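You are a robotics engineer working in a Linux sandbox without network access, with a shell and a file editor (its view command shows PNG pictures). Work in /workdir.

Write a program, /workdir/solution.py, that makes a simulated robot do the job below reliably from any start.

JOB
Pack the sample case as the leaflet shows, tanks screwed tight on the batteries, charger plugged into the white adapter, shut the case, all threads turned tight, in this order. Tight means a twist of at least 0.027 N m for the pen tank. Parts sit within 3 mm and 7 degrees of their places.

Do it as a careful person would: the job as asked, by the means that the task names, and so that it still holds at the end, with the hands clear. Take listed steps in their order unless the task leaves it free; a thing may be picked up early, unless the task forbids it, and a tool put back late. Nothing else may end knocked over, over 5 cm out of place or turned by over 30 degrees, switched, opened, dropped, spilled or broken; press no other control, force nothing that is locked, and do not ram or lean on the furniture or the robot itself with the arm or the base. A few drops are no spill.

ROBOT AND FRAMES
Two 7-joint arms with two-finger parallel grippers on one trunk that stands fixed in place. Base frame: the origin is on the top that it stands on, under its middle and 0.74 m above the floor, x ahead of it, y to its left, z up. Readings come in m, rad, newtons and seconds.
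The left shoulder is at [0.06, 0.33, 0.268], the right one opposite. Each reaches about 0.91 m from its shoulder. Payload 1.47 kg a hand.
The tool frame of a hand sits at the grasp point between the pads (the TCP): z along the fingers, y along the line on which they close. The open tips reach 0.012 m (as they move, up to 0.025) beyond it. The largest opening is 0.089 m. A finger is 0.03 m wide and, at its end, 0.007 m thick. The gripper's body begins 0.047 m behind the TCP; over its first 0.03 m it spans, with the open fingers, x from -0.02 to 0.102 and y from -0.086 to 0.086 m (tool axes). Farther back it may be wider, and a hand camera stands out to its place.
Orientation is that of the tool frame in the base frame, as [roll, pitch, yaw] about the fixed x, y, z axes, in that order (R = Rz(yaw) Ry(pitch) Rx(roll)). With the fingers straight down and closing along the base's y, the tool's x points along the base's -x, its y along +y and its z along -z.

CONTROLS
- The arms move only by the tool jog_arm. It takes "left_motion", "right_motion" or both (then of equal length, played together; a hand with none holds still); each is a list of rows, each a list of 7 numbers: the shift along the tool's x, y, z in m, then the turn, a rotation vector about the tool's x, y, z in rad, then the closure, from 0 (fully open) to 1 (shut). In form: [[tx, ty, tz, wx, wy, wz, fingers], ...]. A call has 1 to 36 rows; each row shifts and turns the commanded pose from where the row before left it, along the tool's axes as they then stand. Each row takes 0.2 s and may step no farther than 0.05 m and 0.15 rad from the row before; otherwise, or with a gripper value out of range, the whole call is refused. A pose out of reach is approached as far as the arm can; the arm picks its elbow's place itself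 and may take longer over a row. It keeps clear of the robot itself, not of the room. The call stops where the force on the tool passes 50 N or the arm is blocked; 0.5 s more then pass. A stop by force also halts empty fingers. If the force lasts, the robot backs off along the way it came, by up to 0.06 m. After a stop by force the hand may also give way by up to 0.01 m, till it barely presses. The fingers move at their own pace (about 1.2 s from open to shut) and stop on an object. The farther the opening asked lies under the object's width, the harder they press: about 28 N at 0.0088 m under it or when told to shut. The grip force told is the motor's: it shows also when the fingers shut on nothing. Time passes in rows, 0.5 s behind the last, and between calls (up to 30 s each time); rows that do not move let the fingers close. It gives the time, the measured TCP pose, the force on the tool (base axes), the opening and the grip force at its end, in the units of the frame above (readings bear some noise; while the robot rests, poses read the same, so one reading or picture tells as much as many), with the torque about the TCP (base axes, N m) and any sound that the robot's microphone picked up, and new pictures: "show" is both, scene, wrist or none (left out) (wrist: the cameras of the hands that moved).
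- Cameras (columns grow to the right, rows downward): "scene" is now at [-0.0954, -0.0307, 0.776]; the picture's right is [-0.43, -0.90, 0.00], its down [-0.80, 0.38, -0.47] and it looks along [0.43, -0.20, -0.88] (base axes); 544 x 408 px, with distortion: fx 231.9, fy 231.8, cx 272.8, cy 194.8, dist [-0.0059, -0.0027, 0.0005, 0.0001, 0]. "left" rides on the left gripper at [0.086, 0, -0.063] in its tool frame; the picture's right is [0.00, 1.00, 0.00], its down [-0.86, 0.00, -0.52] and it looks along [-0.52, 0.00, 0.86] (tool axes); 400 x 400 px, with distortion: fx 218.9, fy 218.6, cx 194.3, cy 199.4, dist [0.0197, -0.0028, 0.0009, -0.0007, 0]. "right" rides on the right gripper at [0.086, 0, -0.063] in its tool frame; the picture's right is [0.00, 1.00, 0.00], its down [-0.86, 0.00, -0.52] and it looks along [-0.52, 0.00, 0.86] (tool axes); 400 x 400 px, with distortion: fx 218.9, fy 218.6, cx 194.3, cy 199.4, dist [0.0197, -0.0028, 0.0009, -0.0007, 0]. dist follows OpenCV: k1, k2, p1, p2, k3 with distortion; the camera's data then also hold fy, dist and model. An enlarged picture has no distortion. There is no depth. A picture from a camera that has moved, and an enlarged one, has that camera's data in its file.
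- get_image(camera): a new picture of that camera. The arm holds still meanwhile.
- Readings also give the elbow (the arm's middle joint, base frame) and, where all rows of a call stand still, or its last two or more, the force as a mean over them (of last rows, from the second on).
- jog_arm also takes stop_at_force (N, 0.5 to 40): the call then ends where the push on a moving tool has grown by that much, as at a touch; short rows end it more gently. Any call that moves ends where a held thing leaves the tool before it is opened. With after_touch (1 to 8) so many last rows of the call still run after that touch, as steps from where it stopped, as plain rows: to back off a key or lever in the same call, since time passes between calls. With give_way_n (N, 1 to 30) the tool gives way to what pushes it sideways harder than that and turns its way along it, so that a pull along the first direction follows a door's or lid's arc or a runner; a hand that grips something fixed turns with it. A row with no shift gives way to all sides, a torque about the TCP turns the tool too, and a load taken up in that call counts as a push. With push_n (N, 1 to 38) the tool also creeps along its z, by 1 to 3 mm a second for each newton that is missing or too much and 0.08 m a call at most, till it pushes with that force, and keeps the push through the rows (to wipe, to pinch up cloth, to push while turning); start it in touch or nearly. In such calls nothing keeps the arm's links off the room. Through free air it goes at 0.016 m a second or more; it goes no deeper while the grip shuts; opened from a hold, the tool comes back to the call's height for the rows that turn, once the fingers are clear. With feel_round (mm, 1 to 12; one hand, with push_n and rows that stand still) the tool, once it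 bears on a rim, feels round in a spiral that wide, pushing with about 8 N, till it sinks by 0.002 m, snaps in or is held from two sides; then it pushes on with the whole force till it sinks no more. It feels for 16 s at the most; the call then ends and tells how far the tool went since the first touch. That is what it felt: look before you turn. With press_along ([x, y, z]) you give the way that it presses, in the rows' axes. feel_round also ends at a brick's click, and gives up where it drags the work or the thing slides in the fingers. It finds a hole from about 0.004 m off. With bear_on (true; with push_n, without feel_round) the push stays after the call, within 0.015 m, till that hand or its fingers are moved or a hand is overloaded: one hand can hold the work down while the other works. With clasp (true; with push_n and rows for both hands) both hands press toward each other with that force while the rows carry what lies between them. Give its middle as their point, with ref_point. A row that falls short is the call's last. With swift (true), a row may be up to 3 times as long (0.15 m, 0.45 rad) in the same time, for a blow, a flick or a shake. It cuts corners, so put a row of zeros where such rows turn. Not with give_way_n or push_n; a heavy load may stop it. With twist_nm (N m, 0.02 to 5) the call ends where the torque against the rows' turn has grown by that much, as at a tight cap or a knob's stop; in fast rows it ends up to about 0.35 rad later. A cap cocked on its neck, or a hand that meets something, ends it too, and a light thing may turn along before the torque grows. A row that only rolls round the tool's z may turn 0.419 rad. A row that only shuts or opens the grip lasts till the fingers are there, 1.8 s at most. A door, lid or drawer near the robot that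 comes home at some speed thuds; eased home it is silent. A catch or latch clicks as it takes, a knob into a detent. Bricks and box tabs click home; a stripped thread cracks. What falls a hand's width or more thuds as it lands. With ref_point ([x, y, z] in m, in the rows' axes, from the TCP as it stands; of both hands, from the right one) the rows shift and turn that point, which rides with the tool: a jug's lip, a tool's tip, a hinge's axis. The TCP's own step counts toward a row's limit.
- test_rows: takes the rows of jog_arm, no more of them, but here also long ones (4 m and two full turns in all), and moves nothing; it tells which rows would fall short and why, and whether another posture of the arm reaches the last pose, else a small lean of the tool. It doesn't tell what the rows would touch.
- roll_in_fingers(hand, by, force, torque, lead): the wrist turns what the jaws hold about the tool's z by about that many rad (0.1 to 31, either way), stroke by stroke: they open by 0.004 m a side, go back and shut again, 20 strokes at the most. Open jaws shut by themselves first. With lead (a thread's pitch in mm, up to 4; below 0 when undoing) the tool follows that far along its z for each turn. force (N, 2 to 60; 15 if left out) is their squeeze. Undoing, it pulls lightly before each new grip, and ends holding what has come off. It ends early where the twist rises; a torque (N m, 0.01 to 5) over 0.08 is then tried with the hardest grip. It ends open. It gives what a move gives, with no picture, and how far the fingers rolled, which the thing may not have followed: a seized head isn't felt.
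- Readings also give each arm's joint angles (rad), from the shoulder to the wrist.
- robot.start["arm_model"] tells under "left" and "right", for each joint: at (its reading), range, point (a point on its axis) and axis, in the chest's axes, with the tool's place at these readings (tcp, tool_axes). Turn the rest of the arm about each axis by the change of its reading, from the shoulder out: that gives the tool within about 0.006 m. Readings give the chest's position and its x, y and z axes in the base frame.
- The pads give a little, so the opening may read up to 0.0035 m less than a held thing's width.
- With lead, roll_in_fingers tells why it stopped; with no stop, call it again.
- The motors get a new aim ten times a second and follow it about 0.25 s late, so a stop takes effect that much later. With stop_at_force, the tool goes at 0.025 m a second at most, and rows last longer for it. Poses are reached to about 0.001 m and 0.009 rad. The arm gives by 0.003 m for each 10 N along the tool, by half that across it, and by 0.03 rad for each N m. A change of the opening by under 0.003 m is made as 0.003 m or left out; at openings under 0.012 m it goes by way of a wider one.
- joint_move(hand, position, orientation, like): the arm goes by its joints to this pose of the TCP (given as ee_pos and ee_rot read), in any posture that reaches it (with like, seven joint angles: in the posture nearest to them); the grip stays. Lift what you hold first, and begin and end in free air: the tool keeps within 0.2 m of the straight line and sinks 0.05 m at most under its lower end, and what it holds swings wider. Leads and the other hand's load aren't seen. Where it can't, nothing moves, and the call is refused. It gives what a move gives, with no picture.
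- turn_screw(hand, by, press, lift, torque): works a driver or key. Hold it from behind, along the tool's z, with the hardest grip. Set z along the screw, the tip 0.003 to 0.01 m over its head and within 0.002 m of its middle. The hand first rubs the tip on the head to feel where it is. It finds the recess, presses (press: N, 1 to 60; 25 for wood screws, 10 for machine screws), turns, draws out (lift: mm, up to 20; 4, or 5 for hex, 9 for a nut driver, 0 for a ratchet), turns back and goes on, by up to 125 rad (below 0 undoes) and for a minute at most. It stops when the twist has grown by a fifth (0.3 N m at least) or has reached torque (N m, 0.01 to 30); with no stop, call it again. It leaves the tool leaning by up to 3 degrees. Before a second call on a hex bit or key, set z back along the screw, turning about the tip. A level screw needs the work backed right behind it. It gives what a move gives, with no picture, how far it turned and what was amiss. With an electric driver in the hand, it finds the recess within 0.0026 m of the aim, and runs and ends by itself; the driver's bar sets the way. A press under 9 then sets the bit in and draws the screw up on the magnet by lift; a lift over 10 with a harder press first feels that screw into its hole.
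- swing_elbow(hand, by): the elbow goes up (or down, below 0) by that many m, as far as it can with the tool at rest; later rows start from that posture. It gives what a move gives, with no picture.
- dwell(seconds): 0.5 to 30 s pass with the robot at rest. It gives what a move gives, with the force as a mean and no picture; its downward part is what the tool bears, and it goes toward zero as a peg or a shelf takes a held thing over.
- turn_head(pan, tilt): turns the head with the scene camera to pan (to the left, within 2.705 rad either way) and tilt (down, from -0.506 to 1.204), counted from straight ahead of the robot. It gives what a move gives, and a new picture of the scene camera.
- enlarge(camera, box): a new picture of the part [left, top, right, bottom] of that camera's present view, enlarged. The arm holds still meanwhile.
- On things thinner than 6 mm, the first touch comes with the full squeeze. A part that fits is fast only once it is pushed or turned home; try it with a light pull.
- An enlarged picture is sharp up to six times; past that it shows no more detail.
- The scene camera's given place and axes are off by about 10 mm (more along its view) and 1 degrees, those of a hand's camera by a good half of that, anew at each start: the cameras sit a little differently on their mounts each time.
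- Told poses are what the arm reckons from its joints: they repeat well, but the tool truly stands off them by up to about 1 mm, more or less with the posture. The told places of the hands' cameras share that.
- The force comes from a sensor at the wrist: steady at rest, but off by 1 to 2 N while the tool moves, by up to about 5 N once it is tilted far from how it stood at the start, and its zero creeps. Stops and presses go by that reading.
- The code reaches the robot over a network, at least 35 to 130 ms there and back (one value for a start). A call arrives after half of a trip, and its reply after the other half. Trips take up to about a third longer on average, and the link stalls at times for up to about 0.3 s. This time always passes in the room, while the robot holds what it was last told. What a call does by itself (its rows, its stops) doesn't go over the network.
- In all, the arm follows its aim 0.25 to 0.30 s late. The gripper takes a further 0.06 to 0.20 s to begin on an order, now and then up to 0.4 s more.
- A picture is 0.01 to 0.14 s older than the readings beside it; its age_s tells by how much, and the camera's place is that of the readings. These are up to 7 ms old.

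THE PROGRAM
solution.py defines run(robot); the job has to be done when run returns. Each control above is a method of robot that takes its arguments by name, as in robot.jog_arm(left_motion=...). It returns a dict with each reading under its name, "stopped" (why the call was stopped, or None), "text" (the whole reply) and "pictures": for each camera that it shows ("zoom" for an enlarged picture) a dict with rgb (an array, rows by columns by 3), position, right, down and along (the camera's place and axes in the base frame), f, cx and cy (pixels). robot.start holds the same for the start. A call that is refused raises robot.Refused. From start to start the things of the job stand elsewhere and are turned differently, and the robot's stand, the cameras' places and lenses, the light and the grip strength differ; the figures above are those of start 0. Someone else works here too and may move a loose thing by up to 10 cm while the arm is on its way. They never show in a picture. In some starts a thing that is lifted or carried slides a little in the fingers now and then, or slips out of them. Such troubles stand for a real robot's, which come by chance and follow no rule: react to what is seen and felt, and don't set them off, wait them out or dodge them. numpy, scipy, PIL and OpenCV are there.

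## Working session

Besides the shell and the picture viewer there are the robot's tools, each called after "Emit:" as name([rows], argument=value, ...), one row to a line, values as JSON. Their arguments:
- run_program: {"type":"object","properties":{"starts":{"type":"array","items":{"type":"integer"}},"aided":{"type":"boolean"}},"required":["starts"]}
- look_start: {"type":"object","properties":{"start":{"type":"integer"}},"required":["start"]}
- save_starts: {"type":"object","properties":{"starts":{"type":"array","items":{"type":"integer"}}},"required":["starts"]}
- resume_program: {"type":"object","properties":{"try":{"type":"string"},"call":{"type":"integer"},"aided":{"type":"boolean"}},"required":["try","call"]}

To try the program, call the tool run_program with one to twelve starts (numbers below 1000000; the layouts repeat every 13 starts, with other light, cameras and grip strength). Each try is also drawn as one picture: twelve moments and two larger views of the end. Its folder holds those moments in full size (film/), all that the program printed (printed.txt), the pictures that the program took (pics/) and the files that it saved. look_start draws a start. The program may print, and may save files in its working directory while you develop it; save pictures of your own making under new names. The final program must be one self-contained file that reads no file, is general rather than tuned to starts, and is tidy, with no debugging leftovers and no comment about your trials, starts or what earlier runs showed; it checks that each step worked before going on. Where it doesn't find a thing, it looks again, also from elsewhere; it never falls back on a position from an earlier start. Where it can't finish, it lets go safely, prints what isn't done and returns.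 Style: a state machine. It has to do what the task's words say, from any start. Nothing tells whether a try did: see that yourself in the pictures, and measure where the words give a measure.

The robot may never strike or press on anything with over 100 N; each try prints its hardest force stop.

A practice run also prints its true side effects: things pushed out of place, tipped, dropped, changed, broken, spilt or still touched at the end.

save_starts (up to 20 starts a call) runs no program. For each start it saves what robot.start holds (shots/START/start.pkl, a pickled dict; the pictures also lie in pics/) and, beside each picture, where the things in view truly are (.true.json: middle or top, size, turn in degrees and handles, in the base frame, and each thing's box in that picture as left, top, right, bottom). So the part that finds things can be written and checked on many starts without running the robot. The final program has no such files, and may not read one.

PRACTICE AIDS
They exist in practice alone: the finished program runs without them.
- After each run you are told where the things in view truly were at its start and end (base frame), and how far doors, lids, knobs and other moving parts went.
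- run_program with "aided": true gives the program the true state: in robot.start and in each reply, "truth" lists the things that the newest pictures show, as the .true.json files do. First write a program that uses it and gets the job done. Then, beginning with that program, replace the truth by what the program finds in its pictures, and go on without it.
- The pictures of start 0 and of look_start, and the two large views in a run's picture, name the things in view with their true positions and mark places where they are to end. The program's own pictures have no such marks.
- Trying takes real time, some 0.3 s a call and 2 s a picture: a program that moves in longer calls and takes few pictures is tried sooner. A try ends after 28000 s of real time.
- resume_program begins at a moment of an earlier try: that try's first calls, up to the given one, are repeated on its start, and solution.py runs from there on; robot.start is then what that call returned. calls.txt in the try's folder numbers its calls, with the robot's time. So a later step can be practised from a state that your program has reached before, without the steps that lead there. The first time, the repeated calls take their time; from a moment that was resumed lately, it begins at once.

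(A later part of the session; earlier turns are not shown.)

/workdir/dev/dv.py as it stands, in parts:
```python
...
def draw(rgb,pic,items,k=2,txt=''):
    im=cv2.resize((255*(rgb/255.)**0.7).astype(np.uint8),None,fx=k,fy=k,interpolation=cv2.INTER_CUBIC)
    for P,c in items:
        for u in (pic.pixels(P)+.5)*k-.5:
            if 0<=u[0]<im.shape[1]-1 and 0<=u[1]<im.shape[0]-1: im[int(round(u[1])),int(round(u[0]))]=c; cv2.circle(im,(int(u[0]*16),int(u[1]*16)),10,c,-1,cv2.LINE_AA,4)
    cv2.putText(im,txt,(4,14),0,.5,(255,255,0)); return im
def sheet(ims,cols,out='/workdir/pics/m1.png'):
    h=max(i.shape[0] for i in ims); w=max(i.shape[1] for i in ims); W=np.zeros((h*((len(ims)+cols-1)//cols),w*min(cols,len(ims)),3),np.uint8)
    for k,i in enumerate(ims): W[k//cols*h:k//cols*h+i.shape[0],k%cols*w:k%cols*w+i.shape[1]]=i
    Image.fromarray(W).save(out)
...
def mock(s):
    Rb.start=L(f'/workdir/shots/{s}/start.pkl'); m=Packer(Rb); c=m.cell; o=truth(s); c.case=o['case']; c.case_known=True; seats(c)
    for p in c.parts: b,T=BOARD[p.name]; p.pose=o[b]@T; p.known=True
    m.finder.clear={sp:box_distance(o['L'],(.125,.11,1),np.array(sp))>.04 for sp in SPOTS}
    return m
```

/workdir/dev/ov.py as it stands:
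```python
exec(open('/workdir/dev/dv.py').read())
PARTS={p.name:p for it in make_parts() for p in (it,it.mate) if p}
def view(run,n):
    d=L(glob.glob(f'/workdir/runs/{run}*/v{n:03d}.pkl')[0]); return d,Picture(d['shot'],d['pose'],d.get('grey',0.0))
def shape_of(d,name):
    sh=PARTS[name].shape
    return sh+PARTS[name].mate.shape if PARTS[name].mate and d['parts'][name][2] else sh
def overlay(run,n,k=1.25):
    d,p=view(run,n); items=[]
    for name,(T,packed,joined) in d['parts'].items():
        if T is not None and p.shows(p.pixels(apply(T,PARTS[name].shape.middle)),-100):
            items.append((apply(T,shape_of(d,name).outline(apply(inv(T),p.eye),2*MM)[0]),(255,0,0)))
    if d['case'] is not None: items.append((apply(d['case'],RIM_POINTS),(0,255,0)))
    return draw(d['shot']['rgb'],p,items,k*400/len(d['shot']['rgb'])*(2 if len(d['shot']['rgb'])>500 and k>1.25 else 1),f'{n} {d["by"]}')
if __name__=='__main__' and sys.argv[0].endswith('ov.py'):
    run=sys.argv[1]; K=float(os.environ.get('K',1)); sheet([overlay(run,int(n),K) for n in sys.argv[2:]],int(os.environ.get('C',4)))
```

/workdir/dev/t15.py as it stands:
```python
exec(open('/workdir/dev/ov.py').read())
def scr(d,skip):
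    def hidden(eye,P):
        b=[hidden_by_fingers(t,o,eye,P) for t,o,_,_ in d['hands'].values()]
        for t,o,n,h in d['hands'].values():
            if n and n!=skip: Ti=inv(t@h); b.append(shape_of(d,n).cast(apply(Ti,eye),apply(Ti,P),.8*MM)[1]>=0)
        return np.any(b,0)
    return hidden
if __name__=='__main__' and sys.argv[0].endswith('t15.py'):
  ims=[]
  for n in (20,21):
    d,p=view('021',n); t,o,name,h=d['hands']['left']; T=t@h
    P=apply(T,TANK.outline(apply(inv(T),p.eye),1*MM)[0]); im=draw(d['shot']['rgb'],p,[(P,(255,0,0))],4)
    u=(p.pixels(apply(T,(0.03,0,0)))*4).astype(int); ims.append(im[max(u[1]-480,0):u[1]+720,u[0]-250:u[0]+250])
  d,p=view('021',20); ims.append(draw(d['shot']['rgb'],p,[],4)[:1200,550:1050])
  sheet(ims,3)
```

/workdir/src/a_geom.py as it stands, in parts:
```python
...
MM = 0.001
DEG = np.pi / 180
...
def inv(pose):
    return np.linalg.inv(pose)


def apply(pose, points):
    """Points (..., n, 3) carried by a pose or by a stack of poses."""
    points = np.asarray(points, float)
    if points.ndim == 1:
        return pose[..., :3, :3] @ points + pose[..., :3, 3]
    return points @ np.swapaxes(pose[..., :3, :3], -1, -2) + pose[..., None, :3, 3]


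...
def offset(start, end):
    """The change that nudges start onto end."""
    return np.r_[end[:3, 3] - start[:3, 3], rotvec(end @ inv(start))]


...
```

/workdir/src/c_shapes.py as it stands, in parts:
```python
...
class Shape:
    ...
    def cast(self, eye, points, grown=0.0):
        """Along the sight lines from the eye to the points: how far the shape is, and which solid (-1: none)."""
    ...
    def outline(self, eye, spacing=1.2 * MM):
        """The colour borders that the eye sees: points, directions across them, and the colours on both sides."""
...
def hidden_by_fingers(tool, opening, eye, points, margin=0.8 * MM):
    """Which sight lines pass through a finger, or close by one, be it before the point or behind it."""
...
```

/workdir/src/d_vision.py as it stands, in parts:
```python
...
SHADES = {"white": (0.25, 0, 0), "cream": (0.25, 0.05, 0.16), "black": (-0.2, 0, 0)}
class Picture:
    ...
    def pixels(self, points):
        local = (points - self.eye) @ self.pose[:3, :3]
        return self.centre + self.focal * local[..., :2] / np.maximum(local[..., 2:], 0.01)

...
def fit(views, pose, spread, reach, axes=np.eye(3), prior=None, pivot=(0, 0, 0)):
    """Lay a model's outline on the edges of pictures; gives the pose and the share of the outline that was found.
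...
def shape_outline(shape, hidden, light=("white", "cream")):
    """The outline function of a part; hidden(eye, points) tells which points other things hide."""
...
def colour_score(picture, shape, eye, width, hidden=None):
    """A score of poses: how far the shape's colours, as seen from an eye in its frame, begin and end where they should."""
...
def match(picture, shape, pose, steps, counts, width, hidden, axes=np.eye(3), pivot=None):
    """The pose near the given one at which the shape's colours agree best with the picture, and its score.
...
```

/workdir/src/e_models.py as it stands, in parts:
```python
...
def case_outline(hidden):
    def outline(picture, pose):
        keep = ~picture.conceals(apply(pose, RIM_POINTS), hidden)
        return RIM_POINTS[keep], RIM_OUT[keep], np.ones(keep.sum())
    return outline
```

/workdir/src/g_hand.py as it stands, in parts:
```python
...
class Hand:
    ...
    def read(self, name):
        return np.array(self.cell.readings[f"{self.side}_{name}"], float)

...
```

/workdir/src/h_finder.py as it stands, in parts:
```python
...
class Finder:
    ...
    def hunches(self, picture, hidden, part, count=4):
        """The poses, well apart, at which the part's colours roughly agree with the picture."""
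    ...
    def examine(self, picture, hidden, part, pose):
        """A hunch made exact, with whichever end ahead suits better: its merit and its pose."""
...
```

View /workdir/pics/m1.png

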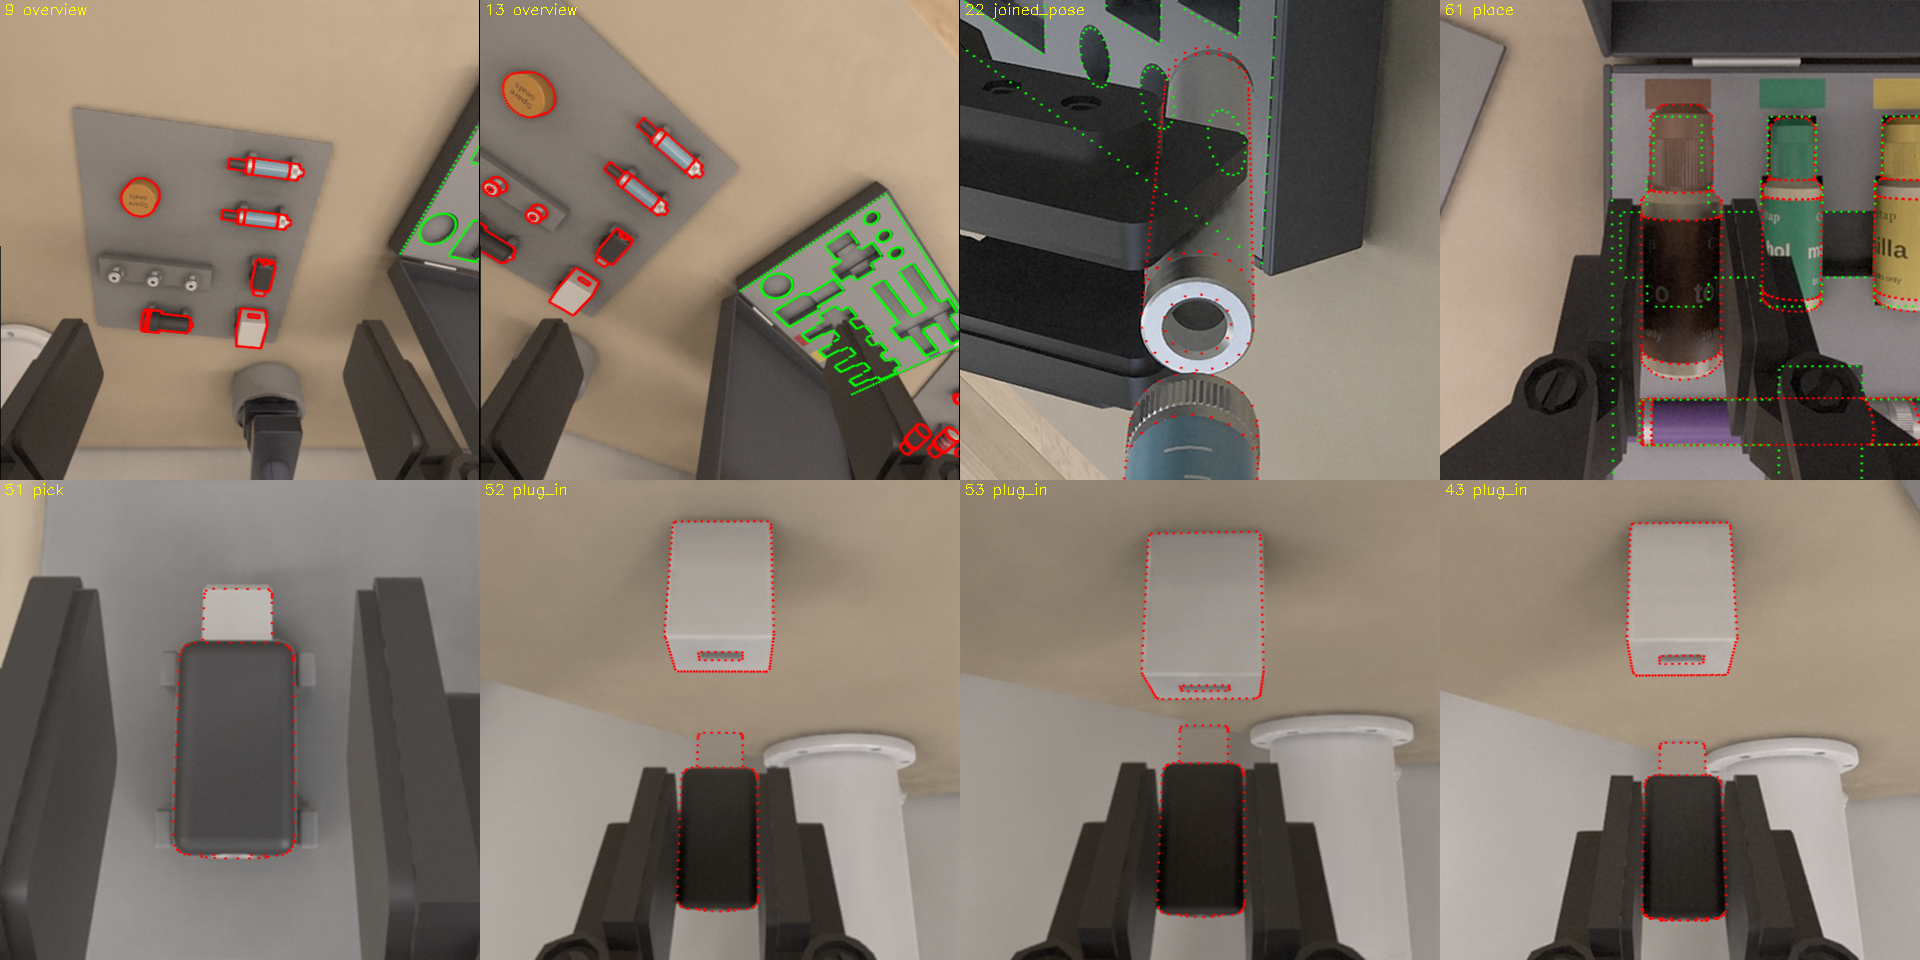

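```bash
cd /workdir
cat > dev/t17.py <<'E'
exec(open('/workdir/dev/t15.py').read())
def scr2(d,skip=None,margin=2*MM):
    def hidden(eye,P):
        b=[hidden_by_fingers(t,o,eye,P,margin) for t,o,_,_ in d['hands'].values()]
        held=[n for _,_,n,_ in d['hands'].values()]
        for n,(T,packed,j) in d['parts'].items():
            if n!=skip and T is not None and (packed or n in held): Ti=inv(T); b.append(shape_of(d,n).cast(apply(Ti,eye),apply(Ti,P),margin)[1]>=0)
        return np.any(b,0)
    return hidden
if sys.argv[0].endswith('t17.py'):
  for r in sys.argv[1:]:
    for f in sorted(glob.glob(f'/workdir/runs/{r}/v*.pkl')):
        n=int(f[-7:-4]); d,p=view(r,n)
        if d['by']!='place': continue
        o=case_outline(scr2(d)); T,s=fit([(p,o)],d['case'],[0.01,0.01,0.001,0.003,0.003,0.1],2*MM)
        print(n,[h[2] for h in d['hands'].values() if h[2]],len(o(p,d['case'])[0]),round(s,2),(offset(d['case'],T)*[1e3,1e3,1e3,57,57,57]).round(2))
E
python3 dev/t17.py 025_start3 | tail -14; grep -h -A1 "held" runs/025_start[57]/log.txt | grep -v -E "slid|--|true" | awk '{ if ($0 ~ /0\.[0-7][0-9]? 0\.[89]/) print }' | cut -c1-120
```

```text
46 ['charger'] 154 1.0 [ 0.01  0.01 -0.02 -0.01  0.06  0.01]
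47 [] 115 0.99 [ 0.    0.    0.01  0.   -0.    0.  ]
49 ['red bottle'] 105 1.0 [-0.01  0.01  0.03 -0.05 -0.07 -0.  ]
50 ['red bottle'] 73 0.99 [-0.01  0.    0.01 -0.02 -0.03  0.01]
51 [] 62 1.0 [ 0.    0.01  0.01 -0.12  0.01 -0.01]
53 ['yellow bottle'] 82 0.99 [ 0.02  0.01 -0.05 -0.08 -0.03  0.  ]
54 ['yellow bottle'] 72 1.0 [-0.    0.01  0.02 -0.04 -0.06 -0.  ]
55 [] 69 1.0 [ 0.01  0.01 -0.06 -0.05  0.1  -0.01]
57 ['green bottle'] 82 1.0 [ 0.01  0.01 -0.06 -0.06  0.01 -0.01]
58 ['green bottle'] 96 0.95 [ 0.03  0.01 -0.11 -0.08  0.03 -0.01]
59 [] 86 1.0 [ 0.02  0.01 -0.13 -0.09  0.05 -0.02]
61 ['brown bottle'] 19 1.0 [-0.32  0.18  0.13  0.02 -0.1   0.06]
64 ['brown bottle'] 20 1.0 [-0.07 -0.66 -0.14  0.   -0.02  0.01]
67 ['brown bottle'] 20 1.0 [ 0.39 -1.37  0.63 -0.02  0.01 -0.07]
    v19 held white battery 0.72 0.72 0.81 [-0.04 -0.02 -0.03 -0.05  0.    0.14]
    v21 held white battery 0.71 0.71 0.81 [-0.02 -0.    0.    0.02  0.01 -0.02]
    v24 held white battery 0.76 0.76 0.84 [-1.29  0.58 -0.36  0.    0.02 -0.12]
    v52 held charger 0.52 0.93 0.9 [-0.08 -0.05  1.72 -0.02  4.1   0.03]
    v21 held white battery 0.76 0.76 0.81 [-0.04 -0.04  0.02  0.01 -0.12 -0.02]
    v26 held white battery 0.76 0.76 0.82 [-0.11 -0.03  0.1  -0.03 -0.03  0.04]
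    v29 held white battery 0.79 0.79 0.87 [-0.01  0.57 -0.06 -0.1  -0.11  0.11]
```

```bash
cd /workdir && cat > dev/t18.py <<'E'
exec(open('/workdir/dev/t17.py').read())
# finder margins on survey overviews: best true and best false candidate per part
for r in sys.argv[1:]:
    s=int(r.split('start')[1]); m=mock(s%13); c=m.cell; T0={p.name:p.pose for p in c.parts}
    V=[]
    for n in (7,8,9):
        d,p=view(r,n); V.append((p,scr(d,None)))
    out=[]; t0=time.time()
    for part in c.parts:
        if part.name in('tank 2','coil 2','coil 3'): continue
        kin=[q for q in c.parts if q.name.split()[0]==part.name.split()[0] and q.name[-1].isdigit()] or [part]
        for q in c.parts: q.known = q.colour not in SHADES and q not in kin and part.colour in SHADES
        tr,fa={},0
        for p,h in V:
            for pose in m.finder.hunches(p,h,part):
                me,T=m.finder.examine(p,h,part,pose)
                k=[q.name for q in kin if np.linalg.norm(apply(T,part.shape.middle)-q.centre)<.008 and (part.stands or T[:3,0]@q.pose[:3,0]>.9)]
                if k: tr[k[0]]=max(tr.get(k[0],0),me)
                else: fa=max(fa,me)
        out.append('%s %s/%.2f'%(part.name[:3]+part.name.split()[-1][:2],','.join('%.2f'%tr.get(q.name,0) for q in kin),fa))
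    print(r,' '.join(out),'%.0fs'%(time.time()-t0),flush=True)
E
python3 dev/t18.py 025_start3 025_start5 & python3 dev/t18.py 025_start7 025_start9; wait
```

```text
025_start3 whiba 0.73/0.26 purba 0.67/0.23 carad 0.63/0.20 chach 0.64/0.24 redbo 0.83/0.51 yelbo 0.88/0.45 grebo 0.78/0.44 brobo 0.82/0.35 tinti 0.81/0.00 coi1 0.70,0.69,0.57/0.10 tan1 0.73,0.72/0.15 whiad 0.85/0.30 20s
025_start7 whiba 0.86/0.30 purba 0.83/0.34 carad 0.68/0.12 chach 0.28/0.21 redbo 0.83/0.35 yelbo 0.90/0.44 grebo 0.78/0.45 brobo 0.78/0.36 tinti 0.81/0.00 coi1 0.67,0.67,0.69/0.15 tan1 0.87,0.78/0.15 whiad 0.95/0.18 20s
025_start9 whiba 0.81/0.15 purba 0.68/0.27 carad 0.62/0.10 chach 0.52/0.22 redbo 0.79/0.34 yelbo 0.91/0.44 grebo 0.72/0.45 brobo 0.78/0.34 tinti 0.78/0.00 coi1 0.44,0.45,0.44/0.13 tan1 0.71,0.65/0.17 whiad 0.81/0.23 20s
025_start5 whiba 0.75/0.30 purba 0.65/0.21 carad 0.71/0.22 chach 0.25/0.17 redbo 0.80/0.34 yelbo 0.88/0.46 grebo 0.78/0.45 brobo 0.81/0.35 tinti 0.82/0.00 coi1 0.46,0.45,0.52/0.10 tan1 0.71,0.67/0.18 whiad 0.87/0.36 21s
```

```bash
cd /workdir && cat > dev/t19.py <<'E'
exec(open('/workdir/dev/t17.py').read())
name=sys.argv[1]; ims=[]
for r in sys.argv[2:]:
    s=int(r.split('start')[1]); m=mock(s%13); c=m.cell; part=[q for q in c.parts if q.name==name][0]; T0=part.pose; part.known=False
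    d,p=view(r,9); h=scr(d,None); row=[]
    cands=[T for T in m.finder.hunches(p,h,part) if np.linalg.norm(apply(T,part.shape.middle)-apply(T0,part.shape.middle))<.03][:1]
    for T in cands+[T0]:
        start,sc=match(p,part.shape,T,[2*MM]*3+[5*DEG]*3,(4,4,0,0,0,0 if part.stands else 3),1.3*MM,h)
        ex,sh=fit([(p,shape_outline(part.shape,h))],start,[5*MM,5*MM,.7*MM,.01,.01,.001 if part.stands else .1],2*MM,pivot=part.shape.middle)
        print(r,'hunch',(offset(T0,T)*[1e3,1e3,1e3,57,57,57])[[0,1,5]].round(1),'match',(offset(T0,start)*[1e3,1e3,1e3,57,57,57])[[0,1,5]].round(1),round(sc,2),round(sh,2),colour_score(p,part.shape,apply(inv(ex),p.eye),MM)(ex[None]).round(2),(offset(T0,ex)*[1e3,1e3,1e3,57,57,57]).round(1))
        k=5; im=draw(d['shot']['rgb'],p,[(apply(ex,part.shape.outline(apply(inv(ex),p.eye))[0]),(255,0,0))],k); u=(p.pixels(apply(T0,part.shape.middle))*k).astype(int)
        ims.append(im[u[1]-200:u[1]+200,u[0]-150:u[0]+150])
sheet(ims,6)
E
python3 dev/t19.py charger 025_start5 025_start7 025_start9; cp pics/m1.png pics/m2.png; python3 dev/t19.py "coil 2" 025_start5 025_start7 025_start9; python3 -c "
from PIL import Image
a,b=Image.open('/workdir/pics/m2.png'),Image.open('/workdir/pics/m1.png'); c=Image.new('RGB',(max(a.width,b.width),a.height+b.height)); c.paste(a,(0,0)); c.paste(b,(0,a.height)); c.save('/workdir/pics/m1.png')"
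```

```text
025_start5 hunch [ 0.8  1.2 32.8] match [ 0.3  0.5 14.2] 0.72 0.41 [0.62] [-0.   1.   0.  -0.1 -0.  13.4]
025_start5 hunch [ 0.  0. -0.] match [-0.5 -0.3  1.2] 0.95 0.85 [0.9] [-0.4 -0.2 -0.9  0.  -0.   0.5]
025_start7 hunch [-1.9  1.1 29.8] match [-1.   0.9 12.4] 0.76 0.44 [0.64] [-0.8  2.  -0.1 -0.2 -0.1 11.5]
025_start7 hunch [0. 0. 0.] match [-1.  0.  0.] 0.81 0.86 [0.79] [-1.   0.2 -0.9 -0.6 -0.1 -0.1]
025_start9 hunch [-1.   0.8 19.9] match [ 0.4 -1.2  1.2] 0.94 0.68 [0.78] [ 0.5 -0.6 -0.5  0.   0.   0.5]
025_start9 hunch [0. 0. 0.] match [-0.  -1.3  1.2] 0.81 0.66 [0.78] [ 0.5 -0.6 -0.5  0.   0.   0.4]
025_start5 hunch [  -0.1    0.5 -170.1] match [  -1.1    0.  -170.1] 1.0 0.45 [1.] [  -0.3    0.    -0.1    0.3   -0.2 -170.1]
025_start5 hunch [ 0.  0. -0.] match [-1.  0. -0.] 1.0 0.44 [1.] [-0.4  0.  -0.  -0.1 -0.2  0. ]
025_start7 hunch [ -1.    1.9 173.1] match [ -0.5   0.9 173.1] 1.0 0.72 [0.92] [  0.2   0.6  -0.2  -0.7  -0.3 173.1]
025_start7 hunch [0. 0. 0.] match [-1.  1.  0.] 1.0 0.74 [0.94] [ 0.2  0.6 -0.2  0.1 -0.4  0. ]
025_start9 hunch [   0.9    0.4 -171.1] match [  -0.1   -0.6 -171.1] 1.0 0.47 [0.95] [   0.8   -0.8   -0.3    0.8    0.  -171.1]
025_start9 hunch [0. 0. 0.] match [ 0.  -0.5  0. ] 1.0 0.48 [0.97] [ 0.7 -0.9 -0.2 -0.  -0.5  0. ]
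```

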